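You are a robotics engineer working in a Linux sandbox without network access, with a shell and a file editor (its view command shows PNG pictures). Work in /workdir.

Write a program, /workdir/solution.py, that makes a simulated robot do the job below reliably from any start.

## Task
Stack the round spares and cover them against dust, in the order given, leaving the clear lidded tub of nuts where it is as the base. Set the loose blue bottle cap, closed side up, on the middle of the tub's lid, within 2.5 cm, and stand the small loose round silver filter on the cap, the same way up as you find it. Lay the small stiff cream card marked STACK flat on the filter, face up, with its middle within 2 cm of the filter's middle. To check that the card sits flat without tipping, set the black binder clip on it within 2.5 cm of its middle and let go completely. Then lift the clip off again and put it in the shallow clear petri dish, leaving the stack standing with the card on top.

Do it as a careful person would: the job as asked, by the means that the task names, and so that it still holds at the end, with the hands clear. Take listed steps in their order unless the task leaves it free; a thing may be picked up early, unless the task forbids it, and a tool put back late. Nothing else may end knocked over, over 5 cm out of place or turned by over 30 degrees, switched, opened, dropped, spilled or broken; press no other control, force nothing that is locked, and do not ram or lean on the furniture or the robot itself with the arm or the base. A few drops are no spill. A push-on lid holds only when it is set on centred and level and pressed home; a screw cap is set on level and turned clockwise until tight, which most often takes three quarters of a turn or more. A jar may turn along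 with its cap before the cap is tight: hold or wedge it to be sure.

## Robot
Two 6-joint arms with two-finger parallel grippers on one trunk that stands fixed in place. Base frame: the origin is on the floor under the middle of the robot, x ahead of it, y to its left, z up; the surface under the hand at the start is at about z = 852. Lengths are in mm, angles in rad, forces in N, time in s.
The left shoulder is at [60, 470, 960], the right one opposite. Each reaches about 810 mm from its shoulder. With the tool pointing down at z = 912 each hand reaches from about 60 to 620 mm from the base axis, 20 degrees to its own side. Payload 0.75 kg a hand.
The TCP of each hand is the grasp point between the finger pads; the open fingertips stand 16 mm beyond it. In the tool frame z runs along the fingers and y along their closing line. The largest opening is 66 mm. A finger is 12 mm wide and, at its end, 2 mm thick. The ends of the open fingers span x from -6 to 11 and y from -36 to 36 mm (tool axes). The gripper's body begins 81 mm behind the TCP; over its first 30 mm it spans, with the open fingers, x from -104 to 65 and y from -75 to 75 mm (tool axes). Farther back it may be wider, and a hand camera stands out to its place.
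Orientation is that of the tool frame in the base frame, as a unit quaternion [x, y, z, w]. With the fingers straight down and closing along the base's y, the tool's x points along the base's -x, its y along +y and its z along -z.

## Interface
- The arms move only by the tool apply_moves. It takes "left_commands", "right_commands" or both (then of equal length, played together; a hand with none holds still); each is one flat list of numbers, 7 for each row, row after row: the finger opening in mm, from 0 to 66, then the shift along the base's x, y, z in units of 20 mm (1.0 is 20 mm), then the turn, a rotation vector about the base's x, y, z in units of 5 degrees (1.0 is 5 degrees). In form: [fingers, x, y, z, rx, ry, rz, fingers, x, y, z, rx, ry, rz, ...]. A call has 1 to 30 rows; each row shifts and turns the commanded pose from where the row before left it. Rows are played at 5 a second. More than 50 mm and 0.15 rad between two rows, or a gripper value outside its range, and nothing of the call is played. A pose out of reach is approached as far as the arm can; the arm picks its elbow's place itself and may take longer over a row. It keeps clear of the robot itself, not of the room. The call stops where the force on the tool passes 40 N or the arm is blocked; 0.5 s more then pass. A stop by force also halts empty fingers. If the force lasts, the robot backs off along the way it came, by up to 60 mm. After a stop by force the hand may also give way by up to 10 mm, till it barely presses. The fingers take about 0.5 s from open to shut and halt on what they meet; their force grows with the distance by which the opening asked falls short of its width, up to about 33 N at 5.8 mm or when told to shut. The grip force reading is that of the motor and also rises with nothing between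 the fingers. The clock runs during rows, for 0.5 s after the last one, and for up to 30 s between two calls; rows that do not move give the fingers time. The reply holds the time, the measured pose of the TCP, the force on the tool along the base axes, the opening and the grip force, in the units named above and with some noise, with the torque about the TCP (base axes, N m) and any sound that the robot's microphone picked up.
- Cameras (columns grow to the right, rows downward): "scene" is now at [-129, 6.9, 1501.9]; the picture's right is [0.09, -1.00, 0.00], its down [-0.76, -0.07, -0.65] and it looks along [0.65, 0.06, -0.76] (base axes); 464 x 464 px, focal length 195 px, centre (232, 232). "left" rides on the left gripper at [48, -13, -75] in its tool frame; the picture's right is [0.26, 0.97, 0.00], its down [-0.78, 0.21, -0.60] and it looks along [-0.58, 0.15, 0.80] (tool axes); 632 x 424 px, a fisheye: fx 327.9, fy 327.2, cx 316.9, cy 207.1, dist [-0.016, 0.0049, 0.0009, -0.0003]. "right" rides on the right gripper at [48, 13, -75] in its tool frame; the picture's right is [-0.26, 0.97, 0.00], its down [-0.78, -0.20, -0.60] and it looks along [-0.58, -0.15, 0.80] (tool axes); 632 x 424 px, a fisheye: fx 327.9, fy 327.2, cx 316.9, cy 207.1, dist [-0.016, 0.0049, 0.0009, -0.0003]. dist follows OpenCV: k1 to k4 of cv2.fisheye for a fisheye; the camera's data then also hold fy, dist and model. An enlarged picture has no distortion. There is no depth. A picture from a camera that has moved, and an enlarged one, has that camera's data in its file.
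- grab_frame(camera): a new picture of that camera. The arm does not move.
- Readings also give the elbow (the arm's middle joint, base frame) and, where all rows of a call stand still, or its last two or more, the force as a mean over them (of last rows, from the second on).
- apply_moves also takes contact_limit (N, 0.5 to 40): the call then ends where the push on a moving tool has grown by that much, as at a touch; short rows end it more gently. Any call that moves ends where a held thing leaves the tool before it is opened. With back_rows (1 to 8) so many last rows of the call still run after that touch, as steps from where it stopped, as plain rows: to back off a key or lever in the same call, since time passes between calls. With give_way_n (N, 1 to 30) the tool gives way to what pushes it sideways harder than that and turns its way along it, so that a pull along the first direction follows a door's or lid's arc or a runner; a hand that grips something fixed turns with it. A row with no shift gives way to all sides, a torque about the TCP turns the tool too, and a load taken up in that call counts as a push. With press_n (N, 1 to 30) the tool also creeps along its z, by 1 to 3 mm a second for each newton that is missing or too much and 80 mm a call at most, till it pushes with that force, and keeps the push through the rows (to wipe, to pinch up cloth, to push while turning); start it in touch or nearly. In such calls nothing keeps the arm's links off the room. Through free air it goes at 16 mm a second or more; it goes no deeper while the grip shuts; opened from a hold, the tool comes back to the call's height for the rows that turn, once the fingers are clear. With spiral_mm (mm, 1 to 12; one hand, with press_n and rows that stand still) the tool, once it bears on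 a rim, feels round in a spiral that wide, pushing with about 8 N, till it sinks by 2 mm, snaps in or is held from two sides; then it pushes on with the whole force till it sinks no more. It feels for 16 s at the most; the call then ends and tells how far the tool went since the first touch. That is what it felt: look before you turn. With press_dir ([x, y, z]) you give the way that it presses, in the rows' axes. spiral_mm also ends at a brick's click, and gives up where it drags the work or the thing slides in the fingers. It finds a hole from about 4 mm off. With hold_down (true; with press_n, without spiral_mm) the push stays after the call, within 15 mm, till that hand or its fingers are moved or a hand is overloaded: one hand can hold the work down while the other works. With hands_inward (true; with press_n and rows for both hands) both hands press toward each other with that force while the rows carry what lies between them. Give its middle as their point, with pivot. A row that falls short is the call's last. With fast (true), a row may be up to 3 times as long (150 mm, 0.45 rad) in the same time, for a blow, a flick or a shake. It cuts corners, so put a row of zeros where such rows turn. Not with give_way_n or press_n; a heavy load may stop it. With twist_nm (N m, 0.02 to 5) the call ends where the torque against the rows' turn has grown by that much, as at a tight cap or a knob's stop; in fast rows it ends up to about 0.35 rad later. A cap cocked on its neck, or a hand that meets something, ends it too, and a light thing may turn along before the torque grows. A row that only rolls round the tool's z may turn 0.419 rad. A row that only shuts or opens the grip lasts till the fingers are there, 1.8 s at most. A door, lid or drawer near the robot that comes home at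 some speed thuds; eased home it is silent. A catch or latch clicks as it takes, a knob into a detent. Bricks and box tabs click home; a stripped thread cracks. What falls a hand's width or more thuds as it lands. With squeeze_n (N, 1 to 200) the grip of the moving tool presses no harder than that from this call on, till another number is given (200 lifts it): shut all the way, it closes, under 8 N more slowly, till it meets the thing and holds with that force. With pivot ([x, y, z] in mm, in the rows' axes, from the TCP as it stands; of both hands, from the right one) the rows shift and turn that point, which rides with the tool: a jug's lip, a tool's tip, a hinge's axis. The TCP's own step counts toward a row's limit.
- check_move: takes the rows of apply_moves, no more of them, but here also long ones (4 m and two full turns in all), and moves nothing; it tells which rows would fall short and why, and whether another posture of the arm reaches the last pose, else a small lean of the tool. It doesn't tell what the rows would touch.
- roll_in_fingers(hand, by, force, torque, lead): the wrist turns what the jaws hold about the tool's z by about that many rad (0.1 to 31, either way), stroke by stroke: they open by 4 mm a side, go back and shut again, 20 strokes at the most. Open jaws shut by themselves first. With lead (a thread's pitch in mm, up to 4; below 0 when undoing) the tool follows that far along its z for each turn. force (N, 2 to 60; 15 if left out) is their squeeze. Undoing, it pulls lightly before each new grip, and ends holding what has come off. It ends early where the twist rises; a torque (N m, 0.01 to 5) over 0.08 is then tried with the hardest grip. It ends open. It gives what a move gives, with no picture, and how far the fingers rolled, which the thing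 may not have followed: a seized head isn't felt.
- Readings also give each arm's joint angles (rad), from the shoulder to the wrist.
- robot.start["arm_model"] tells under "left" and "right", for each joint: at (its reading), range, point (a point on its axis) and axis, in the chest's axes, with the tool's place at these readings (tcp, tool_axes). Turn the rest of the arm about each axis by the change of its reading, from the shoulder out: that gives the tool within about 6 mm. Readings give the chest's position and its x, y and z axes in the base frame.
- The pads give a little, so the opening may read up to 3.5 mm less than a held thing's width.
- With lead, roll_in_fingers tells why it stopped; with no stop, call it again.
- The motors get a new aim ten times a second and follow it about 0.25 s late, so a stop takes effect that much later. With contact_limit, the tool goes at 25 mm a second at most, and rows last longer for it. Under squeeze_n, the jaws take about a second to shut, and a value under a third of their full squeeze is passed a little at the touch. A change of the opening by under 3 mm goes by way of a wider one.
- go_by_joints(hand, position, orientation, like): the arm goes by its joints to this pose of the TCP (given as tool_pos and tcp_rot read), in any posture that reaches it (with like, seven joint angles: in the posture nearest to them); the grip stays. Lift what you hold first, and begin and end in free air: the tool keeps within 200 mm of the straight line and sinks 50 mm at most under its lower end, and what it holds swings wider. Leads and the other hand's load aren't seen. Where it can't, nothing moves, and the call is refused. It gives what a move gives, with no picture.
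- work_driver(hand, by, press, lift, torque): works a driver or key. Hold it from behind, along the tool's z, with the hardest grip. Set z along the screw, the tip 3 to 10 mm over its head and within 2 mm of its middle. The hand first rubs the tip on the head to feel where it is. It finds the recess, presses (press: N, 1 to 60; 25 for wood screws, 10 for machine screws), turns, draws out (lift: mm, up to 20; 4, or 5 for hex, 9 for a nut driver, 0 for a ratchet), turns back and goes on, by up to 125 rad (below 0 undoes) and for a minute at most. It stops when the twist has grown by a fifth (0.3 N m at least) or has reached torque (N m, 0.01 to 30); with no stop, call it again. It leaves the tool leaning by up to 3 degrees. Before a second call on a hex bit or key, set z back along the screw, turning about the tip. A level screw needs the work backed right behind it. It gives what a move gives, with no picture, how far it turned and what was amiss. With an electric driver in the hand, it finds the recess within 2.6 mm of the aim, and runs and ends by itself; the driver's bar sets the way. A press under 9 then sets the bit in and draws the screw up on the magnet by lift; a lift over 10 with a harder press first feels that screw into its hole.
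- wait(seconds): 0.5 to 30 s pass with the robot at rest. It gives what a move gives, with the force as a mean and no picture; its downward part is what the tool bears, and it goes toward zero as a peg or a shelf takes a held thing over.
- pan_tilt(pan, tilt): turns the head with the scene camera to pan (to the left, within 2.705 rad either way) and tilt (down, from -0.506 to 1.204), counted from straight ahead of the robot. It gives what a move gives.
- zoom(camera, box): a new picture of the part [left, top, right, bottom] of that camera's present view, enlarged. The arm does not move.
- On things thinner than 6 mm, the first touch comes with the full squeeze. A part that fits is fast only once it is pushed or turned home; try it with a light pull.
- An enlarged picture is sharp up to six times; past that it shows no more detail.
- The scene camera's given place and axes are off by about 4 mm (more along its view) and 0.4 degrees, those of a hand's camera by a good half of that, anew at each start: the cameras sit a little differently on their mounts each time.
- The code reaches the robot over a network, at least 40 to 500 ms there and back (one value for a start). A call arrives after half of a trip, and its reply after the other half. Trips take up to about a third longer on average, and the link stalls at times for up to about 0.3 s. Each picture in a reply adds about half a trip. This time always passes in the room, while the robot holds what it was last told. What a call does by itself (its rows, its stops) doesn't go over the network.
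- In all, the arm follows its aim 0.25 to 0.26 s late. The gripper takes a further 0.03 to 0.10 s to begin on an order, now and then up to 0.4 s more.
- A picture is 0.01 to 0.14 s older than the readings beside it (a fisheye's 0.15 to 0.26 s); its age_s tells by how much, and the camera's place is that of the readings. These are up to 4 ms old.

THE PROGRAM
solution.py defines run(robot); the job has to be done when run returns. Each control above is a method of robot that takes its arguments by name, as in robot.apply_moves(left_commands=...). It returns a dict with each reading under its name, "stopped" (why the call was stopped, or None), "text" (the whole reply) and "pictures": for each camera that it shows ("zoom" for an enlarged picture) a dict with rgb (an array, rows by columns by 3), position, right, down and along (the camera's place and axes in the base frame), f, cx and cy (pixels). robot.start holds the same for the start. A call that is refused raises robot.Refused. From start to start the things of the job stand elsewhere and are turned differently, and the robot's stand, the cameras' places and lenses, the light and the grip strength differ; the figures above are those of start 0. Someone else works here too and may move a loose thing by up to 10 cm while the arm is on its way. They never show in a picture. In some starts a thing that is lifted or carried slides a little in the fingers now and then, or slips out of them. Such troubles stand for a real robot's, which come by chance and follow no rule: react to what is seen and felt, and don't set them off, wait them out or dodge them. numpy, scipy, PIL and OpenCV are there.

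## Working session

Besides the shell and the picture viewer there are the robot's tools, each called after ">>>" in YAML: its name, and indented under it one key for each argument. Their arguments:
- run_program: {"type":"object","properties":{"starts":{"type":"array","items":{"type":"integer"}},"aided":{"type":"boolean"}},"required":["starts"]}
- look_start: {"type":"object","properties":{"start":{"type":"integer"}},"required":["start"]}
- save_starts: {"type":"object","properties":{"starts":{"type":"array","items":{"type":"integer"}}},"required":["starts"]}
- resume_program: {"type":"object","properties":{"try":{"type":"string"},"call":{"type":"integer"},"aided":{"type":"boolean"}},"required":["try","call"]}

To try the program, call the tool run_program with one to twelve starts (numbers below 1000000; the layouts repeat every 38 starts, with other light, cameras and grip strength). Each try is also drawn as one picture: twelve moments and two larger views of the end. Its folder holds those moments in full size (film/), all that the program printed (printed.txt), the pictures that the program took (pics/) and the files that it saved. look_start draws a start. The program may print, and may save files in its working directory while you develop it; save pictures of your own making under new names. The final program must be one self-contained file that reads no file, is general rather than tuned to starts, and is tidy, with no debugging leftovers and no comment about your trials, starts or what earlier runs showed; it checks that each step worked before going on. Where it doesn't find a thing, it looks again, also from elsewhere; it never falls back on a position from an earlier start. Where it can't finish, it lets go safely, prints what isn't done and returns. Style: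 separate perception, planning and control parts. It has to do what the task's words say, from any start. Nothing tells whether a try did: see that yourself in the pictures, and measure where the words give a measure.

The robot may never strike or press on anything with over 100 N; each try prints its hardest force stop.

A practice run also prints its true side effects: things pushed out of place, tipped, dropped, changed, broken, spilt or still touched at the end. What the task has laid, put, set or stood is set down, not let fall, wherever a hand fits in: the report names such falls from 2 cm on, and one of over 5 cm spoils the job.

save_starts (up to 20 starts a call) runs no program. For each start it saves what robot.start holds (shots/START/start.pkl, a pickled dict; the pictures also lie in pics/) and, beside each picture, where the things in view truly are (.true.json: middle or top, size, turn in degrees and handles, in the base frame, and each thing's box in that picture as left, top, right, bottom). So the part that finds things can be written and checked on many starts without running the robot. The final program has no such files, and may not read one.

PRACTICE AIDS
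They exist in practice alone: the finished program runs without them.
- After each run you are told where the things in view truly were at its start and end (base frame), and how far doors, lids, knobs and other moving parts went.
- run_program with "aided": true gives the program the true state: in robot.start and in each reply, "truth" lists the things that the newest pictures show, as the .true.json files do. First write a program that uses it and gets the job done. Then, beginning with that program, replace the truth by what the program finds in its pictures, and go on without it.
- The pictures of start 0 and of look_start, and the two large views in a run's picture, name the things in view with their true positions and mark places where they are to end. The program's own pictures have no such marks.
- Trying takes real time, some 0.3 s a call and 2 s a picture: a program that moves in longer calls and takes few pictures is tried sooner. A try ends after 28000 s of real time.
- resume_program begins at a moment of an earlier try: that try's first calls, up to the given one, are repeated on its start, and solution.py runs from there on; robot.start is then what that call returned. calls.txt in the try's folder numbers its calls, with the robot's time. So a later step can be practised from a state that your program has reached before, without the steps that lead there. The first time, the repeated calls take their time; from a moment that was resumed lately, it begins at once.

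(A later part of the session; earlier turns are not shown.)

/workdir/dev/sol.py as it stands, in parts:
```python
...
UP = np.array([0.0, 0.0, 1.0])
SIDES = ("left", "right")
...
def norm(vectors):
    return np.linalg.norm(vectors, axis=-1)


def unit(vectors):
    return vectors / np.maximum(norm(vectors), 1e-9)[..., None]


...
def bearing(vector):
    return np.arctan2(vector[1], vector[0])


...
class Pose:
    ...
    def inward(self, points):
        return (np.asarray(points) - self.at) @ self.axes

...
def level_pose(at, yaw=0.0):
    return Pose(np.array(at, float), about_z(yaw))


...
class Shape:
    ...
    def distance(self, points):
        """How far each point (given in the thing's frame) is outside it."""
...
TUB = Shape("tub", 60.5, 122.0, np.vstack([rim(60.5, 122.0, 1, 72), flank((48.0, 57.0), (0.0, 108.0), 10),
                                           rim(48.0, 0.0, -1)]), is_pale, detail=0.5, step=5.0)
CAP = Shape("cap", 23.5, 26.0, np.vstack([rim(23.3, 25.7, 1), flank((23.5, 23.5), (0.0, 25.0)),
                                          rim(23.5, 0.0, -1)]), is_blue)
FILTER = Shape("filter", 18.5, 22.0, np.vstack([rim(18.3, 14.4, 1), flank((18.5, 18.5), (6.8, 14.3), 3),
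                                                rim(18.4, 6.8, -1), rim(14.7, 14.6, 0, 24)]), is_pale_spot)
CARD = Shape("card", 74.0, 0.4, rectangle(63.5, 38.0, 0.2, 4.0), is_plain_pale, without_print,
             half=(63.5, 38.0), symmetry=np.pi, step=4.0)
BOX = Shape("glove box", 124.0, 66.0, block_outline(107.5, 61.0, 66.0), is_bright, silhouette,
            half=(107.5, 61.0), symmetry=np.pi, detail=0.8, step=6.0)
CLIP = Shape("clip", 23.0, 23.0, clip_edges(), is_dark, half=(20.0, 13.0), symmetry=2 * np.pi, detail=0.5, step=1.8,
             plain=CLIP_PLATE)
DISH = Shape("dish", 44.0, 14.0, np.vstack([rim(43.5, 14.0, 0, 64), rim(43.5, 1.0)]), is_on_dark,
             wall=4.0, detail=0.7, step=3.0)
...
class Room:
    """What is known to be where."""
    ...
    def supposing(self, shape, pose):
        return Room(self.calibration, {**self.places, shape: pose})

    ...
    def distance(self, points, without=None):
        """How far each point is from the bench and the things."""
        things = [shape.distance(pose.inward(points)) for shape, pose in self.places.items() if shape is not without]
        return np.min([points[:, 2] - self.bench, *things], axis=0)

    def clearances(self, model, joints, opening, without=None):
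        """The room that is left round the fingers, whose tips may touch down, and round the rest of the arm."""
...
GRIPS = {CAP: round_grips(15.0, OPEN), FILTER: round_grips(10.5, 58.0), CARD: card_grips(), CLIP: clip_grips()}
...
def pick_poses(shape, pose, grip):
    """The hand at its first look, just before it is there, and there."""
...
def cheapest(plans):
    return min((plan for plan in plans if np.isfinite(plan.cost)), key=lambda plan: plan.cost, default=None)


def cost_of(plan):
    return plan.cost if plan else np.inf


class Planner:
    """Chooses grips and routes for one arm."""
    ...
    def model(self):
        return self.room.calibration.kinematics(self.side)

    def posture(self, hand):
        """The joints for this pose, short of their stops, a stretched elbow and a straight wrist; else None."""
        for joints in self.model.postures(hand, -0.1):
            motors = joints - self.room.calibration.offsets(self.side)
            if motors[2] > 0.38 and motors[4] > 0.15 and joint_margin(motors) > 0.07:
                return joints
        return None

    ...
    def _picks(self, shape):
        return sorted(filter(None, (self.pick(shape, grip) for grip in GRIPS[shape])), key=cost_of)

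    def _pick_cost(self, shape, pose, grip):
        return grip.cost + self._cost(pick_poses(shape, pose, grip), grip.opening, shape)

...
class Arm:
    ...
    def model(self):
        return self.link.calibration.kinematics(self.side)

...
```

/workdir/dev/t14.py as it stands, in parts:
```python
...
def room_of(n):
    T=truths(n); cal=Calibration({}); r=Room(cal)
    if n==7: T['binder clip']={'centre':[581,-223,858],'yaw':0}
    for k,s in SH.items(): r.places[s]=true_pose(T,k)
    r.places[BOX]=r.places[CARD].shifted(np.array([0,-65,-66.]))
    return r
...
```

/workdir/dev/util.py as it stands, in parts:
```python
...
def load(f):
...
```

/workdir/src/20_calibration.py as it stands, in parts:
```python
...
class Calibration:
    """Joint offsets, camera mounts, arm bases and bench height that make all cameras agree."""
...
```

```bash
cd /workdir && cat runs/022_start48/log.txt | head -150; cat dev/x_spy.py; cat dev/util.py; cat dev/t33.py; cat dev/t14.py
```

```text
[44 t78 v-1] misfit [np.float64(0.0012), np.float64(0.001)] 13
[44 t78 v-1] search tub scene [(0.68, [609.0, 96.0, 852.0]), (0.28, [598.0, 95.0, 852.0]), (0.18, [599.0, 506.0, 852.0])]
[44 t78 v-1] search cap scene [(0.81, [544.0, 251.0, 852.0]), (0.28, [519.0, 241.0, 852.0]), (0.19, [622.0, -259.0, 852.0])]
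[44 t78 v-1] search filter scene [(0.74, [451.0, 141.0, 852.0]), (0.43, [455.0, 140.0, 852.0]), (0.38, [764.0, 497.0, 852.0])]
[44 t78 v-1] search dish scene [(0.49, [268.0, 182.0, 852.0]), (0.22, [576.0, -240.0, 852.0]), (0.2, [713.0, 466.0, 852.0])]
[44 t78 v-1] search card scene [(0.67, [363.0, -204.0, 918.0]), (0.42, [529.0, -30.0, 918.0]), (0.42, [562.0, -55.0, 918.0])]
[45 t78 v-1] search glove box scene [(0.38, [365.0, -268.0, 852.0]), (0.24, [405.0, -266.0, 852.0]), (0.23, [274.0, -268.0, 852.0])]
[45 t78 v-1] search clip scene [(0.49, [382.0, -107.0, 852.0]), (0.27, [736.0, 441.0, 852.0]), (0.25, [665.0, -92.0, 852.0])]
[47 t78 v1] scene cap 0.85 [-0.1   0.01  0.  ] 0.00
[48 t78 v2] scene tub 0.72 [-0.11 -0.07  0.  ] 0.00
[48 t78 v2] plan cap 1.01
[50 t103 v3] close cap 0.54 [-1.34  0.46  0.51] 0.00
[53 t110 v3] settle 0.53
[54 t110 v4] close cap 0.53 [-0.08  0.22  0.12] 0.00
[55 t115 v4] eased [-0.21 -0.47  0.92]
[56 t117 v4] width 45.80
[59 t123 v5] TRUE lifted ('cap', ([543.0, 252.0, 903.0], -90.0, 3, [889.0, 918.0])) ('tub', ([617.0, 95.0, 973.0], -118.0, 0, [971.0, 974.0]))
[60 t123 v6] held cap 0.68 [-0.56  2.28  0.69] [ 0.06  0.38 -0.12] 45.80
[60 t123 v6] place cap 0.77
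[62 t130 v7] close tub 0.77 [ 1.79  1.34 -1.03] 0.00
[63 t130 v8] held cap 0.60 [ 0.09 -0.25 -0.31] [-0.14  0.33  0.15] 45.50
[64 t134 v8] force left [22.5, -17.9, 1.2] q3 0.96
[66 t137 v8] settle 0.82
[67 t137 v9] close tub 0.60 [-0.42 -0.14  0.02] 0.00
[68 t137 v10] held cap 0.68 [ 0.33 -0.33  0.29] [-0.   -0.11 -0.01] 45.50
[69 t141 v10] eased [ 0.24 -2.24  4.62]
[70 t141 v11] TRUE down ('cap', ([616.0, 93.0, 989.0], -121.0, 2, [975.0, 1003.0])) ('tub', ([613.0, 96.0, 974.0], -118.0, 1, [970.0, 977.0]))
[72 t148 v11] force left [-20.5, 17.4, -3.0] q3 0.96
[74 t153 v12] scene cap 0.78 [ 2.77 -0.96  0.  ] 0.00
[74 t153 v12] DONE cap tub
[74 t153 v12] TRUE done ('cap', ([617.0, 93.0, 987.0], -121.0, 0, [974.0, 1000.0])) ('tub', ([615.0, 96.0, 973.0], -118.0, 0, [971.0, 974.0]))
[75 t153 v13] scene filter 0.75 [0.01 0.02 0.  ] 0.00
[76 t153 v14] scene cap 0.78 [0.04 0.02 0.  ] 0.00
[76 t153 v14] plan filter 1.33
[79 t163 v15] close filter 0.74 [-1.17  0.5   0.32] 0.00
[81 t167 v15] settle 0.94
[82 t167 v16] close filter 0.56 [-0.01  0.04 -0.08] 0.00
[83 t173 v16] eased [-0.9  -1.27  1.03]
[84 t175 v16] width 35.50
[87 t181 v17] TRUE lifted ('filter', ([453.0, 143.0, 903.0], 115.0, 4, [891.0, 916.0])) ('cap', ([617.0, 93.0, 987.0], -121.0, 0, [974.0, 1000.0]))
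[88 t181 v18] held filter 0.51 [1.64 1.45 0.2 ] [ 0.4  -0.4  -0.45] 35.50
[88 t181 v18] place filter 0.97
[90 t189 v19] close cap 0.67 [-1.33  0.79  0.67] 0.00
[91 t189 v20] held filter 0.63 [-0.22  0.13 -0.14] [-0.32 -0.19  0.3 ] 35.50
[92 t193 v20] force left [-25.1, 17.4, -8.6] q3 0.84
[95 t198 v20] settle 1.26
[96 t198 v21] close cap 0.59 [0.44 0.03 0.22] 0.00
[97 t198 v22] held filter 0.62 [ 0.14 -0.03  0.12] [-0.03  0.27  0.02] 35.50
[98 t202 v22] eased [-0.2  -0.52  0.67]
[99 t202 v23] TRUE down ('filter', ([616.0, 94.0, 1012.0], 91.0, 1, [1000.0, 1023.0])) ('cap', ([617.0, 94.0, 987.0], -121.0, 0, [974.0, 1000.0]))
[103 t215 v24] scene filter 0.64 [-1.03  0.66  0.  ] 0.00
[103 t215 v24] DONE filter cap
[103 t215 v24] TRUE done ('filter', ([616.0, 94.0, 1011.0], 91.0, 0, [1000.0, 1022.0])) ('cap', ([617.0, 94.0, 987.0], -121.0, 0, [974.0, 1000.0]))
[104 t215 v25] scene card 0.78 [0.04 0.06 0.  ] -0.02
[105 t215 v26] scene filter 0.73 [-0.   -0.06  0.  ] 0.00
[106 t215 v27] scene glove box 0.36 [0.31 0.25 0.  ] -0.16
[106 t215 v27] plan card 2.22
[107 t215 v28] scene clip 0.55 [0.06 0.   0.  ] -0.08
[107 t215 v28] clip later 5.43
[111 t234 v29] scene card 0.32 [-1.59 -7.42  0.  ] -3.57
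[112 t234 v30] scene card 0.33 [-1.67 -7.49  0.  ] -3.49
[112 t234 v30] MISHAP the card is not where it was
[113 t234 v31] TRUE mishap ('card', ([365.0, -266.0, 918.0], -93.0, 0, [918.0, 918.0])) ('filter', ([616.0, 94.0, 1011.0], 91.0, 0, [1000.0, 1022.0]))
[116 t246 v32] scene card 0.37 [-1.56 -7.36  0.  ] -3.57
[117 t246 v32] search card scene [(0.75, [358.0, -264.0, 918.0])]
[118 t246 v33] scene filter 0.73 [ 0.01 -0.01  0.  ] 0.00
[119 t246 v34] scene glove box 0.35 [ 0.24 -2.14  0.  ] 0.38
[119 t246 v34] plan card inf
[119 t246 v34] slide [(np.float64(3.8), array([-0., 64.,  0.])), (np.float64(5.5), array([-37.,  -0.,   0.])), (np.float64(inf), array([  0., -76.,   0.])), (np.float64(inf), array([51.,  0.,  0.]))]
[133 t284 v34] pressed right [-2.18  2.13  2.4 ] [-0.23 61.    0.  ]
[135 t297 v34] dragged [ 0.82 64.46  5.52]
[138 t308 v34] search card scene [(0.72, [358.0, -264.0, 918.0])]
[139 t308 v34] search glove box scene [(0.41, [365.0, -270.0, 852.0]), (0.27, [367.0, -269.0, 852.0]), (0.24, [392.0, -270.0, 852.0])]
[140 t308 v35] TRUE slid ('card', ([365.0, -266.0, 918.0], -93.0, 0, [918.0, 918.0])) ('filter', ([616.0, 94.0, 1011.0], 91.0, 0, [1000.0, 1022.0]))
[140 t308 v35] ([370.0, -270.0, 885.0], -90.0, 0, [852.0, 918.0])
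[141 t308 v36] scene card 0.76 [-0.14 -0.21  0.  ] 1.66
[142 t308 v37] scene filter 0.73 [-0.02  0.01  0.  ] 0.00
[143 t308 v38] scene glove box 0.37 [0.27 0.22 0.  ] 0.20
[143 t308 v38] plan card inf
[143 t308 v38] slide [(np.float64(3.8), array([-0., 65.,  0.])), (np.float64(5.5), array([-37.,  -0.,   0.])), (np.float64(inf), array([  0., -75.,   0.])), (np.float64(inf), array([51.,  0.,  0.]))]
[153 t339 v38] pressed right [2.   0.17 2.37] [-0.16 61.    0.  ]
[156 t353 v38] dragged [ 4.39 60.8   2.29]
[159 t364 v38] search card scene [(0.78, [363.0, -214.0, 918.0])]
[160 t364 v38] search glove box scene [(0.38, [368.0, -263.0, 852.0]), (0.28, [392.0, -263.0, 852.0]), (0.21, [406.0, -261.0, 852.0])]
[161 t364 v39] TRUE slid ('card', ([370.0, -215.0, 918.0], -92.0, 0, [918.0, 918.0])) ('filter', ([616.0, 94.0, 1011.0], 91.0, 0, [1000.0, 1022.0]))
[161 t364 v39] ([373.0, -263.0, 885.0], -89.0, 0, [852.0, 918.0])
[162 t364 v40] scene card 0.83 [-0.43  0.28  0.  ] 0.65
[163 t364 v41] scene filter 0.73 [-0. -0.  0.] 0.00
[164 t364 v42] scene glove box 0.40 [-0.03 -0.4   0.  ] 0.10
[164 t364 v42] plan card inf
[164 t364 v42] slide [(np.float64(3.3), array([-0., 20.,  0.])), (np.float64(4.9), array([-39.,  -0.,   0.])), (np.float64(inf), array([   1., -119.,    0.])), (np.float64(inf), array([49.,  0.,  0.]))]
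[175 t396 v42] pressed right [-0.8   3.52  2.09] [-0.29 31.39  0.  ]
[176 t403 v42] dragged [-1.84 35.61  1.95]
[179 t414 v42] search card scene [(0.75, [366.0, -188.0, 918.0])]
[180 t414 v42] search glove box scene [(0.33, [369.0, -256.0, 852.0]), (0.3, [369.0, -256.0, 852.0]), (0.21, [274.0, -256.0, 852.0])]
[181 t414 v43] TRUE slid ('card', ([372.0, -190.0, 918.0], -92.0, 0, [918.0, 918.0])) ('filter', ([616.0, 94.0, 1011.0], 91.0, 0, [1000.0, 1022.0]))
[181 t414 v43] ([374.0, -258.0, 885.0], -90.0, 0, [852.0, 918.0])
[182 t414 v44] scene card 0.81 [-1.07 -0.45  0.  ] -0.08
[183 t414 v45] scene filter 0.72 [-0.    0.01  0.  ] 0.00
[184 t414 v46] scene glove box 0.36 [0.22 0.37 0.  ] -0.23
[184 t414 v46] plan card 2.18
[185 t414 v47] scene clip 0.53 [-0.06  0.02  0.  ] 0.18
[185 t414 v47] clip later inf
[185 t414 v47] relay left inf None
[188 t435 v48] scene card 0.80 [0.01 0.01 0.  ] -0.03
[192 t442 v48] settle 0.89
[193 t444 v48] eased [ 1.11  0.52 -0.42]
[194 t448 v48] width 0.00
[197 t452 v49] TRUE lifted ('card', ([372.0, -177.0, 970.0], -92.0, 8, [961.0, 979.0])) ('filter', ([616.0, 94.0, 1011.0], 91.0, 0, [1000.0, 1022.0]))
[198 t452 v50] held card 0.68 [ 1.33 -2.91  2.46] [-3.03 -0.26  0.43] 0.00
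[198 t452 v50] place card 0.73
[200 t459 v51] close cap 0.52 [-2.71  0.52  1.22] 0.00
[201 t459 v52] held card 0.81 [ 0.13 -0.08 -0.27] [ 0.3  -0.12  0.03] 0.00
[202 t462 v52] settle 1.10
[203 t462 v53] close cap 0.46 [ 0.06 -0.31  0.11] 0.00
[204 t462 v54] held card 0.78 [ 1.29 -0.41  0.13] [-0.07 -0.03  0.13] 0.00
[205 t466 v54] eased [-0.96 -1.81  1.58]
[206 t466 v55] TRUE down ('card', ([612.0, 92.0, 1025.0], -62.0, 1, [1024.0, 1025.0])) ('filter', ([616.0, 94.0, 1011.0], 91.0, 0, [1000.0, 1022.0]))
[211 t482 v56] scene card 0.88 [-3.36 -1.35  0.  ] 0.50
[211 t482 v56] DONE card filter
[211 t482 v56] TRUE done ('card', ([613.0, 93.0, 1023.0], -62.0, 0, [1022.0, 1023.0])) ('filter', ([616.0, 94.0, 1011.0], 91.0, 0, [1000.0, 1022.0]))
[212 t482 v57] scene clip 0.55 [ 0.06 -0.05  0.  ] -0.25
[213 t482 v58] scene card 0.88 [-0.05  0.1   0.  ] -0.08
[213 t482 v58] plan clip inf
[213 t482 v58] relay left inf None
[213 t482 v58] TROUBLE Traceback (most recent call last):
  File "solution.py", line 2124, in run
    job.work()
    ~~~~~~~~^^
  File "solution.py", line 1986, in work
    self._round(STEPS[self.done])
    ~~~~~~~~~~~^^^^^^^^^^^^^^^^^^
  File "solution.py", line 2028, in _round
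    self._bring(step)
    ~~~~~~~~~~~^^^^^^
  File "solution.py", line 2057, in _bring
    raise Trouble(f"no hand can bring the {shape.name} to the {step.support.name}")
<run_path>.Trouble: no hand can bring the clip to the card

[213 t482 v58] cpu 72.48
import pickle, time, json
np.set_printoptions(suppress=True,linewidth=200,precision=2)
D=np.radians
LOG=open('log.txt','a'); STATE={'views':[],'n':0}
NAMES={'tub':'tub lid','cap':'cap','filter':'spare filter','card':'sample card','clip':'binder clip','dish':'weighing dish','glove box':'box of nitrile gloves'}
def note(*a):
    l=STATE.get('link')
    print('[%d t%.0f v%d]'%(STATE['n'],l.readings['t'] if l else 0,len(STATE['views'])-1),*[('%.2f'%x if isinstance(x,float) else x) for x in a],file=LOG,flush=True)
def conv(o):
    if isinstance(o,View): return {'__view':1,**{k:conv(v) for k,v in o.__dict__.items()}}
    if isinstance(o,Pose): return {'__pose':1,'at':o.at,'axes':o.axes}
    if isinstance(o,(list,tuple)): return [conv(x) for x in o]
    if isinstance(o,dict): return {k:conv(v) for k,v in o.items()}
    return o
def dumpviews(name,obj): pickle.dump(conv(obj),open(name,'wb'))
def spy(job):
    link=job.link; STATE['link']=link; STATE['job']=job
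    link.truths={t['name']:t for t in link.robot.start.get('truth') or []}
    call=link.call
    def c(*a,**k):
        STATE['n']+=1
        r=call(*a,**k)
        for t in r.get('truth') or []: link.truths[t['name']]=t
        if a[0]=='apply_moves':
            s='left' if 'left_commands' in k else 'right'; F=r[s+'_force']
            if norm(np.array(F))>27 or r['stopped']: note('force',s,F,'q3',r[s+'_joint angles'][3])
        return r
    link.call=c
    eyes=job.scout.eyes; close=eyes.close_up
    def cu(camera,shape,pose):
        v=close(camera,shape,pose)
        STATE['views'].append({'view':v,'shape':shape.name,'pose':pose,'truth':dict(link.truths),'hand':{s:a.pose for s,a in job.mover.arms.items()},'n':STATE['n']}); return v
    eyes.close_up=cu
def true(job,shape):
    t=job.link.truths.get(NAMES[shape.name])
    return t and (t.get('centre') or t.get('top'),t['yaw'],t.get('tilt'),t.get('foot_top_z'))
def probe(what,shape):
    job=STATE['job']
    if not job.link.truths: return
    if what!='done':
        side=[s for s in SIDES if job.mover.loads[s]]
        job.scout.eyes.close_up('scene',shape,job.room.places.get(shape) or job.mover.arms[side[0] if side else 'left'].pose)
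    note('TRUE',what,*[(s.name,true(job,s)) for s in {CAP:[CAP,TUB],FILTER:[FILTER,CAP],CARD:[CARD,FILTER],CLIP:[CLIP,CARD]}[shape]])
def finish(job):
    note('cpu',time.process_time())
    dumpviews('views.pkl',{'looks':STATE['views'],'survey':job.scout.tiles,'errors':job.link.calibration.errors,'mounts':job.link.calibration.mounts,'places':{s.name:p for s,p in job.room.places.items()}})
import sys,pickle,glob,os,time
sys.path.insert(0,'/workdir/dev')
from sol import *
np.set_printoptions(suppress=True,linewidth=200,precision=2)
def load(f):
    def conv(o):
        if isinstance(o,dict):
            if '__view' in o: return View(**{k:conv(v) for k,v in o.items() if k!='__view'})
            if '__pose' in o: return Pose(o['at'],o['axes'])
            return {k:conv(v) for k,v in o.items()}
        if isinstance(o,list): return [conv(x) for x in o]
        return o
    return conv(pickle.load(open(f,'rb')))
def ring(c,r,z,n=72):
    a=np.linspace(0,2*np.pi,n); return np.c_[c[0]+r*np.cos(a),c[1]+r*np.sin(a),np.full(n,z)]
def draw(view,lines=(),dots=(),scale=1,gamma=1,text=None):
    im=view.rgb if gamma==1 else (255*(view.rgb/255.)**gamma).astype(np.uint8)
    im=cv2.resize(im,None,fx=scale,fy=scale,interpolation=cv2.INTER_CUBIC).copy()
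    for l in lines:
        u=(view.project(l)+.5)*scale-.5; cv2.polylines(im,[(u*16).astype(np.int32)],False,(255,0,0),1,cv2.LINE_AA,4)
    for l in dots:
        for u in ((view.project(l)+.5)*scale-.5).reshape(-1,2): cv2.circle(im,(int(u[0]*16),int(u[1]*16)),12,(255,0,0),-1,cv2.LINE_AA,4)
    if text: cv2.putText(im,text,(3,14),cv2.FONT_HERSHEY_SIMPLEX,.45,(255,255,0),1,cv2.LINE_AA)
    return im
def show(ims,cols=4,size=None,out='/workdir/view/a.png'):
    if size: ims=[cv2.resize(i,(size,int(i.shape[0]*size/i.shape[1])),interpolation=cv2.INTER_AREA) for i in ims]
    h=max(i.shape[0] for i in ims); w=max(i.shape[1] for i in ims); rows=(len(ims)+cols-1)//cols
    M=np.zeros((h*rows,w*min(cols,len(ims)),3),np.uint8)
    for k,i in enumerate(ims):
        if i.ndim==2: i=np.dstack([i]*3)
        M[k//cols*h:k//cols*h+i.shape[0],k%cols*w:k%cols*w+i.shape[1]]=i
    cv2.imwrite(out,M[...,::-1])
def calib(d):
    c=Calibration(d['mounts']); c.errors=d['errors']; c.scene_pose=d['tiles'][0].pose; return c
def free_pose(cal,v):
    v=cal.corrected(v); p0=v.pose
    for reach in (8,3,3):
        s=cal._sight(v,reach)
        if s is None: return None
        own,sr=s; P=cal._spots(sr,cal.errors)
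        r=least_squares(lambda x:(unit(v.pose.nudged(x).inward(P))-own).ravel()/.002,np.zeros(6),loss='soft_l1',x_scale=[1,1,1,.005,.005,.005])
        v=replace(v,pose=v.pose.nudged(r.x))
    return p0.change_to(v.pose),len(own),np.sqrt(np.diag(np.linalg.inv(r.jac.T@r.jac)))*np.std(r.fun)
from t14 import *
for n in [int(a) for a in sys.argv[1:]] or sorted(int(d) for d in os.listdir('/workdir/shots')):
    try: r=room_of(n)
    except KeyError: print(n,'nokey'); continue
    L=Planner(r,'left'); tub=r.places[TUB].at; spot=tub+122*UP; d=(L.model.shoulder-tub)*[1,1,0]
    if norm(d)<650: continue
    spot=spot+unit(d)*np.clip(norm(d)-675,0,15); out=[]
    for s in (CAP,FILTER,CARD,CLIP):
        if s is CLIP:
            o=[]
            for g in GRIPS[CLIP][::5]:
                pl=L.place(s,g,spot)
                if pl: o.append('%d:%.2f'%(np.degrees(np.arccos(-g.hand.axes[2,2])),L.posture(pl.pose@g.hand)[2]))
            out.append(' '.join(o[:len(o)//2]))
        plan=L.transfer(s,spot)
        if plan is None: out.append(s.name+' none'); break
        pl=L.place(s,plan.grip,spot); h=plan.pose@plan.grip.yielding@plan.grip.hand
        out.append('%s t%d q%.2f cl%.0f c%.1f'%(s.name,round(np.degrees(np.arccos(-h.axes[2,2]))),min(L.posture(x)[2] for x in place_poses(s,pl.pose,plan.grip)),r.clearances(L.model,L.posture(h),66,s)[1],plan.cost))
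        r.places[s]=pl.pose; spot=spot+s.height*UP
    print(n,round(norm(d)),*out,sep=' | ',flush=True)
from t9 import *
import json
def truths(n):
    T={}
    for f in glob.glob('/workdir/shots/%d/pics/*.true.json'%n):
        t=json.load(open(f))
        for x in (t if isinstance(t,list) else t.get('things',t)): T[x['name']]=x
    return T
def room_of(n):
    T=truths(n); cal=Calibration({}); r=Room(cal)
    if n==7: T['binder clip']={'centre':[581,-223,858],'yaw':0}
    for k,s in SH.items(): r.places[s]=true_pose(T,k)
    r.places[BOX]=r.places[CARD].shifted(np.array([0,-65,-66.]))
    return r
def desc(P,shape,plan,poses):
    if plan is None: return 'NONE'
    h=poses(shape,plan.pose,plan.grip)[2 if poses is pick_poses else 1]; a=h.axes[:,2]
    return 'c%.1f t%d off%d'%(plan.cost,round(np.degrees(np.arccos(-a[2]))),np.degrees(wrap(bearing(a)-bearing(h.at-P.model.shoulder))))
if __name__=='__main__':
  for n in [int(a) for a in sys.argv[1:]] or sorted(int(d) for d in os.listdir('/workdir/shots')):
    r=room_of(n); P=Planner(r,'left'); out=[]; t0=time.time()
    tub=r.places[TUB].at; spot=tub+122*UP; d=(P.model.shoulder-tub)*[1,1,0]; spot=spot+unit(d)*np.clip(norm(d)-675,0,15)
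    for s in (CAP,FILTER,CARD,CLIP):
        plan=P.transfer(s,spot)
        pl=plan and P.place(s,plan.grip,spot)
        out.append('%s[%s | %s]'%(s.name,desc(P,s,plan,pick_poses),desc(P,s,pl,place_poses)))
        r.places[s]=pl.pose if pl else level_pose(spot); spot=spot+s.height*UP
    print(n,'%.0fs'%(time.time()-t0),*out)
```

```bash
cd /workdir && cat src/30_shapes* | head -200; ls dev; ls shots | wc -l
```

```text
# ======================================================================================
# Perception: the things' shapes, and how they are matched to pictures
# ======================================================================================
# An edge is a row of 13 numbers: a point, the edge's direction there, the outward normals
# of the two faces that meet in it, and 1 if it shows only where it is part of the outline.


def edge_rows(points, directions, face, other_face, outline_only=False):
    parts = np.broadcast_arrays(points, unit(directions), face, other_face)
    return np.column_stack([*parts, np.full(len(points), float(outline_only))])


def spokes(count, start=0.0):
    angles = (np.arange(count) + start) * 2 * np.pi / count
    return np.column_stack([np.cos(angles), np.sin(angles), np.zeros(count)])


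def rim(radius, height, facing=0.0, count=48):
    """A level circle: the top (1) or bottom (-1) edge of a cylinder, or (0) one seen from all sides."""
    outward = spokes(count)
    faces = (facing * UP, outward) if facing else (UP, -UP)
    return edge_rows(radius * outward + height * UP, np.cross(UP, outward), *faces)


def flank(radii, heights, count=5):
    """The two straight lines that bound a cylinder or cone in a picture."""
    direction = (radii[1] - radii[0]) * spokes(48) + (heights[1] - heights[0]) * UP
    return np.vstack([edge_rows(radii[0] * spokes(48) + heights[0] * UP + share * direction, direction,
                                spokes(48, -0.5), spokes(48, 0.5), True)
                      for share in (np.arange(count) + 0.5) / count])


def line(corners, step, faces=(UP, -UP), outline_only=False):
    rows = []
    for start, end in zip(np.array(corners[:-1], float), np.array(corners[1:], float)):
        count = max(1, round(norm(end - start) / step))
        shares = (np.arange(count)[:, None] + 0.5) / count
        rows.append(edge_rows(start + shares * (end - start), end - start, *np.array(faces, float), outline_only))
    return np.vstack(rows)


def rectangle(length, width, height, step):
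    return line([(length, width, height), (-length, width, height), (-length, -width, height),
                 (length, -width, height), (length, width, height)], step)


def block_outline(length, width, height):
    rows = []
    for outward in spokes(4):
        along = np.cross(UP, outward)
        ends = [(outward + sign * along) * [length, width, 0.0] for sign in (-1.0, 1.0)]
        rows += [line([end + height * UP for end in ends], 8.0, (UP, outward), True),
                 line(ends, 8.0, (-UP, outward), True),
                 line([ends[1], ends[1] + height * UP], 8.0, (outward, along), True)]
    return np.vstack(rows)


def mirrored(edges):
    return np.vstack([edges, edges * np.r_[[1.0, -1.0, 1.0] * 4, 1.0]])


def clip_edges():
    """The clip on its side: x runs from its mouth through its spine (the origin) to its handles."""
    top, side, back = (-0.45, 0.0, 0.9), (0.0, 1.0, 0.0), (1.0, 0.0, 0.0)
    mouth, shoulder, heel = (-19.4, 12.7, 2.0), (0.0, 12.7, 11.3), (0.0, 12.7, 1.6)
    return mirrored(np.vstack([
        line([(-19.4, 0.0, 2.0), mouth, shoulder, (0.0, 0.0, 11.3)], 2.5),
        line([mouth, heel], 3.0, (side, side)),
        line([heel, shoulder], 3.0, (side, back)),
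        line([(-14.6, 8.0, 6.4), (4.0, 5.0, 14.7), (19.2, 7.8, 22.2), (19.2, 0.0, 22.2)], 2.5, (top, back)),
        line([(6.0, 5.3, 2.2), (19.1, 7.7, 2.2), (19.1, 0.0, 2.2)], 3.0)]))


CLIP_PLATE = np.array([(x, y, 11.3 + 0.48 * x)
                       for x in np.arange(-17.5, -2.0, 1.5) for y in np.arange(-10.5, 11.0, 1.5)])


@dataclass(frozen=True, eq=False)
class Shape:
    """A thing as it stands: the origin is in the middle of its underside."""
    name: str
    radius: float
    height: float
    edges: np.ndarray = None
    colours: Callable = None
    tone: Callable = None
    half: tuple = None  # half its length and width, unless it is round
    wall: float = 0.0  # of a hollow thing
    symmetry: float = 0.0  # the turn after which it looks the same; 0 for round things
    detail: float = 0.25  # the finest edge detail that is worth looking at
    step: float = 2.5  # of the grid on which it is searched
    plain: np.ndarray = None  # points of a face that has one even shade

    def bounds(self, margin=0.0):
        side = self.radius + margin
        return np.array([[x, y, z] for x in (-side, side) for y in (-side, side) for z in (0.0, self.height)])

    def distance(self, points):
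        """How far each point (given in the thing's frame) is outside it."""
        if self.half is None:
            beside = norm(points[..., :2]) - self.radius
        else:
            over = np.abs(points[..., :2]) - self.half
            beside = norm(np.maximum(over, 0.0)) + np.minimum(over.max(-1), 0.0)
        if self.wall:
            beside = np.maximum(beside, -beside - self.wall)
        above = np.abs(points[..., 2] - self.height / 2) - self.height / 2
        return np.hypot(np.maximum(beside, 0.0), np.maximum(above, 0.0)) + np.minimum(np.maximum(beside, above), 0.0)

    def standing(self, play):
        """How far the six coordinates may be off when it stands level at a known height."""
        return np.array([play, play, 0.0, 0.0, 0.0, play / self.radius * (self.symmetry > 0)])

    def seen(self, eyes):
        """Which edges face each eye (given in the thing's frame)."""
        points, facing = self.edges[:, :3], []
        for normals in (self.edges[:, 6:9], self.edges[:, 9:12]):
            facing.append(eyes @ normals.T > (points * normals).sum(1))
        return np.where(self.edges[:, 12] > 0, facing[0] ^ facing[1], facing[0] | facing[1])


# Colour tests: rings of log colours on the thing and round it, both relative to the bench.
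def typical(ring):
    return np.median(ring, axis=-2)


def shade_of(ring):
    return typical(ring).mean(-1)


def is_blue(on, _):
    red, green, blue = typical(on).T
    return (blue - green > 0.2) & (green > red)


def is_bright(on, _):
    return shade_of(on) > 0.45


def is_pale(on, around):
    return is_bright(on, around) & (np.ptp(typical(on), axis=-1) < 0.4)


def is_plain_pale(on, around):
    return is_pale(on, around) & (np.ptp(on[..., 2] - on[..., 0], axis=-1) < 0.2)


def is_pale_spot(on, around):
    return is_pale(on, around) & (shade_of(on) - shade_of(around) > 0.35)


def is_dark(on, _):
    return (shade_of(on) < 0.9) & (np.ptp(typical(on), axis=-1) < 0.3)


def is_on_dark(on, around):
    return is_dark(on, around) & (shade_of(around) < 0.8)


# Tones: what is kept of a picture (with `scale` pixels to the mm) when its edges are taken.
def without_print(image, scale):
    """Brightness with fine dark print wiped out, and how yellow each spot is."""
    yellow = cv2.medianBlur(image[..., :2].min(-1) - image[..., 2], 5)
    return np.dstack([cv2.morphologyEx(image.mean(-1), cv2.MORPH_CLOSE, disc(1.5 * scale)), 3.0 * yellow])


def silhouette(image, scale):
    """All that is much brighter than the bench, in one even shade."""
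    shade = np.minimum(image.max(-1), 2.2 * np.percentile(image.max(-1), 25))
    return np.dstack([cv2.morphologyEx(shade, cv2.MORPH_CLOSE, disc(2.5 * scale))] * 2)


TUB = Shape("tub", 60.5, 122.0, np.vstack([rim(60.5, 122.0, 1, 72), flank((48.0, 57.0), (0.0, 108.0), 10),
                                           rim(48.0, 0.0, -1)]), is_pale, detail=0.5, step=5.0)
CAP = Shape("cap", 23.5, 26.0, np.vstack([rim(23.3, 25.7, 1), flank((23.5, 23.5), (0.0, 25.0)),
                                          rim(23.5, 0.0, -1)]), is_blue)
FILTER = Shape("filter", 18.5, 22.0, np.vstack([rim(18.3, 14.4, 1), flank((18.5, 18.5), (6.8, 14.3), 3),
                                                rim(18.4, 6.8, -1), rim(14.7, 14.6, 0, 24)]), is_pale_spot)
CARD = Shape("card", 74.0, 0.4, rectangle(63.5, 38.0, 0.2, 4.0), is_plain_pale, without_print,
             half=(63.5, 38.0), symmetry=np.pi, step=4.0)
BOX = Shape("glove box", 124.0, 66.0, block_outline(107.5, 61.0, 66.0), is_bright, silhouette,
            half=(107.5, 61.0), symmetry=np.pi, detail=0.8, step=6.0)
CLIP = Shape("clip", 23.0, 23.0, clip_edges(), is_dark, half=(20.0, 13.0), symmetry=2 * np.pi, detail=0.5, step=1.8,
             plain=CLIP_PLATE)
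DISH = Shape("dish", 44.0, 14.0, np.vstack([rim(43.5, 14.0, 0, 64), rim(43.5, 1.0)]), is_on_dark,
             wall=4.0, detail=0.7, step=3.0)


def shares(support, seen, normals):
    """The mean support of the edges that are seen, for each of four directions in the picture."""
    weights = (normals @ spokes(8)[:4, :2].T) ** 2
    return (support * seen) @ weights / (seen @ weights + 4.0)


def balanced(share):
    """One figure from the four shares, which is high only if all of them are."""
    return (share.min(-1) + share.mean(-1)) / 2


class EdgeImage:
__pycache__
base.py
err0.py
err1.py
fit.py
fit2.py
fr.py
looks.py
mkres.py
reg.py
reg2.py
sol.py
t1.py
t10.py
t11.py
t12.py
t13.py
t14.py
t15.py
t16.py
t17.py
t18.py
t19.py
t2.py
t20.py
t21.py
t22.py
t23.py
t24.py
t25.py
t26.py
t27.py
t28.py
t29.py
t3.py
t30.py
t31.py
t32.py
t33.py
t34.py
t35.py
t36.py
t4.py
t5.py
t6.py
t7.py
t8.py
t9.py
util.py
x1.py
x2.py
x3.py
x4.py
x5.py
x6.py
x7.py
x_common.py
x_spy.py
x_state.py
35
```

```bash
cd /workdir/dev && cat > t37.py <<'E'
from util import *
SHAPES={s.name:s for s in (TUB,CAP,FILTER,CARD,BOX,CLIP,DISH)}
def room_from(run):
    d=load('/workdir/runs/%s/views.pkl'%run)
    cal=Calibration(d['mounts']); cal.errors=d['errors']
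    r=Room(cal,{SHAPES.get(k) or TOOLBOX(k,p):p for k,p in d['places'].items() if k in SHAPES})
    return r,d
if __name__=='__main__':
    r,d=room_from('022_start48')
    for k,p in d['places'].items(): print(k,p.at,np.degrees(p.yaw))
    for side in SIDES:
        P=Planner(r,side)
        for g in GRIPS[CLIP]:
            pose=r.places[CLIP]; hs=pick_poses(CLIP,pose,g); js=[P.posture(h) for h in hs]
            a=hs[2].axes[:,2]
            if any(j is None for j in js): s='unreach'
            else: s=str(np.array([r.clearances(P.model,j,g.opening,CLIP) for j in js]).round().tolist())+' %.1f'%P._pick_cost(CLIP,pose,g)
            if s!='unreach': print(side,round(np.degrees(bearing(a))),round(np.degrees(np.arccos(-a[2]))),s)
E
python3 t37.py; sed -n 1,201p ../src/20_calibration.py | grep -n "def \|class "
```

```text
toolbox [ 628.21 -524.3   852.38] 0.0
dish [267.82 181.91 852.38] 0.0
tub [608.77  95.47 852.38] 0.0
cap [611.59  94.52 974.38] -21.14734015958244
filter [ 610.54   95.14 1000.38] -31.014612544222132
glove box [ 369.12 -255.37  852.38] 90.40938664900104
clip [ 381.94 -106.65  852.38] -152.13739850349222
card [ 607.13   93.89 1022.38] 118.25217938645851
right -152 5 [[23.0, 91.0], [-0.0, 36.0], [-3.0, 23.0]] inf
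right -162 5 [[22.0, 91.0], [-0.0, 36.0], [-3.0, 22.0]] inf
right -142 5 [[25.0, 92.0], [-0.0, 37.0], [-3.0, 23.0]] inf
right -172 5 [[21.0, 91.0], [-0.0, 36.0], [-4.0, 22.0]] inf
right -152 15 [[27.0, 90.0], [3.0, 35.0], [0.0, 21.0]] inf
right -162 15 [[24.0, 87.0], [3.0, 33.0], [-1.0, 20.0]] inf
right -142 15 [[30.0, 92.0], [4.0, 38.0], [0.0, 24.0]] inf
right -172 15 [[22.0, 85.0], [1.0, 31.0], [-3.0, 17.0]] inf
right -172 25 [[22.0, 81.0], [0.0, 26.0], [-2.0, 15.0]] inf
right 28 5 [[22.0, 87.0], [1.0, 32.0], [-5.0, 18.0]] inf
right 18 5 [[22.0, 87.0], [1.0, 32.0], [-5.0, 18.0]] inf
right 38 5 [[23.0, 87.0], [2.0, 32.0], [-4.0, 18.0]] inf
right 8 5 [[23.0, 88.0], [2.0, 34.0], [-3.0, 21.0]] inf
right 48 5 [[24.0, 87.0], [5.0, 32.0], [-1.0, 18.0]] inf
right 28 15 [[18.0, 73.0], [-3.0, 20.0], [-9.0, 6.0]] inf
right 18 15 [[19.0, 73.0], [-1.0, 20.0], [-7.0, 6.0]] inf
right 38 15 [[17.0, 73.0], [-2.0, 20.0], [-9.0, 6.0]] inf
right 8 15 [[21.0, 74.0], [1.0, 22.0], [-4.0, 10.0]] inf
right 48 15 [[17.0, 73.0], [-0.0, 20.0], [-7.0, 6.0]] inf
right 28 25 [[12.0, 56.0], [-5.0, 5.0], [-12.0, -9.0]] inf
right 18 25 [[14.0, 58.0], [-3.0, 5.0], [-10.0, -4.0]] inf
right 38 25 [[10.0, 55.0], [-6.0, 5.0], [-13.0, -9.0]] inf
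right 8 25 [[18.0, 62.0], [-1.0, 11.0], [-7.0, 9.0]] inf
right 48 25 [[10.0, 55.0], [-5.0, 5.0], [-13.0, -9.0]] inf
right 28 35 [[7.0, 23.0], [-9.0, -17.0], [-17.0, -14.0]] inf
right 18 35 [[10.0, 31.0], [-9.0, -5.0], [-15.0, -4.0]] inf
right 38 35 [[5.0, 19.0], [-9.0, -22.0], [-17.0, -19.0]] inf
right 8 35 [[12.0, 37.0], [-6.0, 6.0], [-10.0, -1.0]] inf
right 28 42 [[3.0, 19.0], [-14.0, -16.0], [-22.0, -17.0]] inf
right 18 42 [[3.0, 28.0], [-13.0, -5.0], [-20.0, -9.0]] inf
right 38 42 [[-0.0, 7.0], [-14.0, -27.0], [-23.0, -23.0]] inf
right 8 42 [[8.0, 35.0], [-9.0, -1.0], [-11.0, -9.0]] inf
right 28 47 [[-2.0, 17.0], [-18.0, -17.0], [-26.0, -16.0]] inf
right 18 47 [[-2.0, 26.0], [-17.0, -7.0], [-20.0, -15.0]] inf
right 38 47 [[-4.0, 5.0], [-19.0, -27.0], [-27.0, -28.0]] inf
right 8 47 [[3.0, 31.0], [-10.0, -7.0], [-12.0, -15.0]] inf
right 28 51 [[-6.0, 18.0], [-22.0, -17.0], [-28.0, -20.0]] inf
right 18 51 [[-3.0, 19.0], [-18.0, -13.0], [-21.0, -20.0]] inf
right 38 51 [[-6.0, 4.0], [-22.0, -28.0], [-31.0, -26.0]] inf
right 8 51 [[0.0, 29.0], [-11.0, -13.0], [-12.0, -15.0]] inf
right 28 54 [[-10.0, 12.0], [-25.0, -17.0], [-29.0, -25.0]] inf
right 18 54 [[-6.0, 15.0], [-19.0, -17.0], [-24.0, -25.0]] inf
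right 38 54 [[-10.0, 5.0], [-25.0, -26.0], [-32.0, -25.0]] inf
right 8 54 [[-2.0, 29.0], [-11.0, -17.0], [-12.0, -14.0]] inf
right 28 57 [[-12.0, 5.0], [-26.0, -21.0], [-29.0, -29.0]] inf
right 18 57 [[-10.0, 13.0], [-21.0, -21.0], [-24.0, -28.0]] inf
right 38 57 [[-13.0, 5.0], [-29.0, -27.0], [-29.0, -29.0]] inf
right 8 57 [[-6.0, 29.0], [-12.0, -18.0], [-12.0, -17.0]] inf
9:def level_grid(area, height, cell):
17:def sample(image, pixels):
24:def sample_all(image, pixels):
31:def blur(image, sigma):
35:def disc(radius):
39:def grow(mask, pixels):
43:def brightness(view):
47:def bench_pattern(view, grid):
62:def bench_map(tiles):
72:def peak_offset(before, peak, after):
76:def match_patterns(pattern, valid, reference, reach, half=9):
102:class Calibration:
109:    def __init__(self, mounts):
117:    def set_map(self, tiles):
122:    def bench(self):
125:    def offsets(self, side):
128:    def kinematics(self, side):
131:    def hand(self, view):
134:    def corrected(self, view):
138:    def learn(self, view, reaches):
151:    def bare_spots(self):
156:    def misfit(self, side):
161:    def _camera(self, camera, motors, errors):
168:    def _spots(self, scene_rays, errors):
172:    def _sight(self, view, reach):
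174:        def scene_rays(cells):
188:    def _miss(self, view, errors):
193:    def _solve(self):
194:        def misses(scaled):
```

```bash
cd /workdir && for f in runs/*/log.txt; do if grep -q "not where it was" $f; then echo "== $f"; grep -A1 "not where it was" $f | cut -c1-170 | head -4; fi; done 2>/dev/null | tail -90; ls runs | wc -l
```

```text
== runs/012_start12/log.txt
[80 t148 v15] MISHAP the filter is not where it was
[81 t148 v16] TRUE mishap ('filter', ([312.0, 156.0, 863.0], 47.0, 0, [852.0, 874.0])) ('cap', ([546.0, 84.0, 987.0], -44.0, 0, [974.0, 1000.0]))
--
[168 t326 v46] MISHAP the filter is not where it was
== runs/012_start53/log.txt
[214 t444 v68] MISHAP the clip is not where it was
[215 t444 v69] TRUE mishap ('clip', ([695.0, 91.0, 1029.0], 36.0, 1, [1022.0, 1035.0])) ('card', ([674.0, 96.0, 1023.0], -60.0, 1, [1021.0, 1024.0]))
--
[287 t573 v79] MISHAP the clip is not where it was
== runs/012_start7/log.txt
[159 t280 v36] MISHAP the card is not where it was
[160 t280 v37] TRUE mishap ('card', ([486.0, -350.0, 918.0], -90.0, 0, [918.0, 918.0])) ('filter', ([616.0, 86.0, 1011.0], 62.0, 0, [1000.0, 1022.0]))
--
[237 t485 v57] MISHAP the card is not where it was
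== runs/014_start53/log.txt
[81 t168 v15] MISHAP the filter is not where it was
[82 t168 v16] TRUE mishap ('filter', ([466.0, 395.0, 863.0], -64.0, 0, [852.0, 874.0])) ('cap', ([676.0, 94.0, 987.0], -137.0, 0, [974.0, 1000.0]))
== runs/015_start1/log.txt
[77 t159 v15] MISHAP the filter is not where it was
[78 t159 v16] TRUE mishap ('filter', ([372.0, 317.0, 863.0], -127.0, 0, [852.0, 874.0])) ('cap', ([624.0, 60.0, 987.0], -83.0, 0, [974.0, 1000.0]))
== runs/015_start2/log.txt
[74 t143 v15] MISHAP the filter is not where it was
[75 t143 v16] TRUE mishap ('filter', ([357.0, 274.0, 863.0], 69.0, 0, [852.0, 874.0])) ('cap', ([436.0, 42.0, 987.0], -128.0, 0, [974.0, 1000.0]))
== runs/016_start11/log.txt
[129 t306 v39] MISHAP the clip is not where it was
[130 t306 v40] TRUE mishap ('clip', ([499.0, -64.0, 858.0], 56.0, 0, [852.0, 864.0])) ('card', ([663.0, 175.0, 1023.0], -59.0, 0, [1022.0, 1023.0]))
== runs/016_start21/log.txt
[83 t164 v15] MISHAP the filter is not where it was
[84 t164 v16] TRUE mishap ('filter', ([427.0, 305.0, 863.0], 96.0, 0, [852.0, 874.0])) ('cap', ([669.0, 110.0, 987.0], -84.0, 0, [974.0, 1000.0]))
== runs/016_start5/log.txt
[105 t208 v29] MISHAP the card is not where it was
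[106 t208 v30] TRUE mishap ('card', ([381.0, -290.0, 918.0], -90.0, 0, [918.0, 918.0])) ('filter', ([540.0, 128.0, 1011.0], 3.0, 0, [1000.0, 1022.0]))
== runs/020_start23/log.txt
[102 t224 v30] MISHAP the card is not where it was
[103 t224 v31] TRUE mishap ('card', ([389.0, -255.0, 918.0], -92.0, 0, [918.0, 918.0])) ('filter', ([539.0, 96.0, 1011.0], -25.0, 0, [1000.0, 1022.0]))
== runs/020_start26/log.txt
[108 t246 v30] MISHAP the card is not where it was
[109 t246 v31] TRUE mishap ('card', ([435.0, -286.0, 918.0], -90.0, 0, [918.0, 918.0])) ('filter', ([653.0, 129.0, 1011.0], 88.0, 0, [1000.0, 1022.0]))
== runs/022_start46/log.txt
[80 t149 v16] MISHAP the filter is not where it was
[81 t149 v17] TRUE mishap ('filter', ([471.0, 332.0, 863.0], 120.0, 0, [852.0, 874.0])) ('cap', ([562.0, 61.0, 987.0], -85.0, 0, [974.0, 1000.0]))
== runs/022_start48/log.txt
[112 t234 v30] MISHAP the card is not where it was
[113 t234 v31] TRUE mishap ('card', ([365.0, -266.0, 918.0], -93.0, 0, [918.0, 918.0])) ('filter', ([616.0, 94.0, 1011.0], 91.0, 0, [1000.0, 1022.0]))
94
```

```bash
cd /workdir/dev && cat > t38.py <<'E'
from t14 import *
import sol
def stacked(n):
    r=room_of(n); L=Planner(r,'left'); tub=r.places[TUB].at; spot=tub+122*UP; d=(L.model.shoulder-tub)*[1,1,0]
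    spot=spot+unit(d)*np.clip(norm(d)-675,0,15)
    r.places[CAP]=level_pose(spot); r.places[FILTER]=level_pose(spot+26*UP); r.places[CARD]=level_pose(spot+48*UP,np.radians(-60))
    return r,spot+48.4*UP
def samples(N=4):
    rng=np.random.default_rng(1)
    for n in sorted(int(d) for d in os.listdir('/workdir/shots')):
        try: r,spot=stacked(n)
        except KeyError: continue
        c=r.places[CLIP]
        k=0
        while k<N:
            a=rng.uniform(0,6.28); p=level_pose(c.at+rng.uniform(40,100)*np.array([np.cos(a),np.sin(a),0]),c.yaw+rng.uniform(-.5,.5))
            gap=min(s.distance(q.inward(p.at[None]+5*UP))[0] for s,q in r.places.items() if s is not CLIP)
            if gap<35: continue
            k+=1; yield n,r.supposing(CLIP,p),spot,gap
if __name__=='__main__':
    bad=tot=0
    for n,r,spot,gap in samples():
        picks={s:cost_of(cheapest(Planner(r,s)._picks(CLIP))) for s in SIDES}
        tot+=1
        if min(picks.values())>8:
            bad+=1; p=r.places[CLIP]; print(n,p.at.round(),round(np.degrees(p.yaw)),round(gap),{k:round(float(v),1) for k,v in picks.items()},{s.name:round(float(s.distance(q.inward(p.at[None]+5*UP))[0])) for s,q in r.places.items() if s in (TUB,BOX,DISH)},flush=True)
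    print(bad,tot)
E
time python3 t38.py
```

```text
2 [551. -69. 852.] -41 100 {'left': inf, 'right': inf} {'tub': 100, 'dish': 258, 'glove box': 116}
2 [554. -57. 852.] -19 94 {'left': inf, 'right': inf} {'tub': 94, 'dish': 248, 'glove box': 128}
7 [ 666. -239.  852.] -73 135 {'left': inf, 'right': inf} {'tub': 266, 'dish': 346, 'glove box': 135}
11 [607. -92. 852.] -43 78 {'left': inf, 'right': inf} {'tub': 211, 'dish': 234, 'glove box': 78}
14 [ 402. -118.  852.] 31 45 {'left': inf, 'right': inf} {'tub': 252, 'dish': 223, 'glove box': 45}
21 [ 668. -200.  852.] 114 187 {'left': inf, 'right': inf} {'tub': 242, 'dish': 404, 'glove box': 187}
25 [ 518. -230.  852.] 95 37 {'left': inf, 'right': inf} {'tub': 322, 'dish': 219, 'glove box': 37}
7 140
real	0m18.906s
user	0m18.945s
sys	0m0.081s
```

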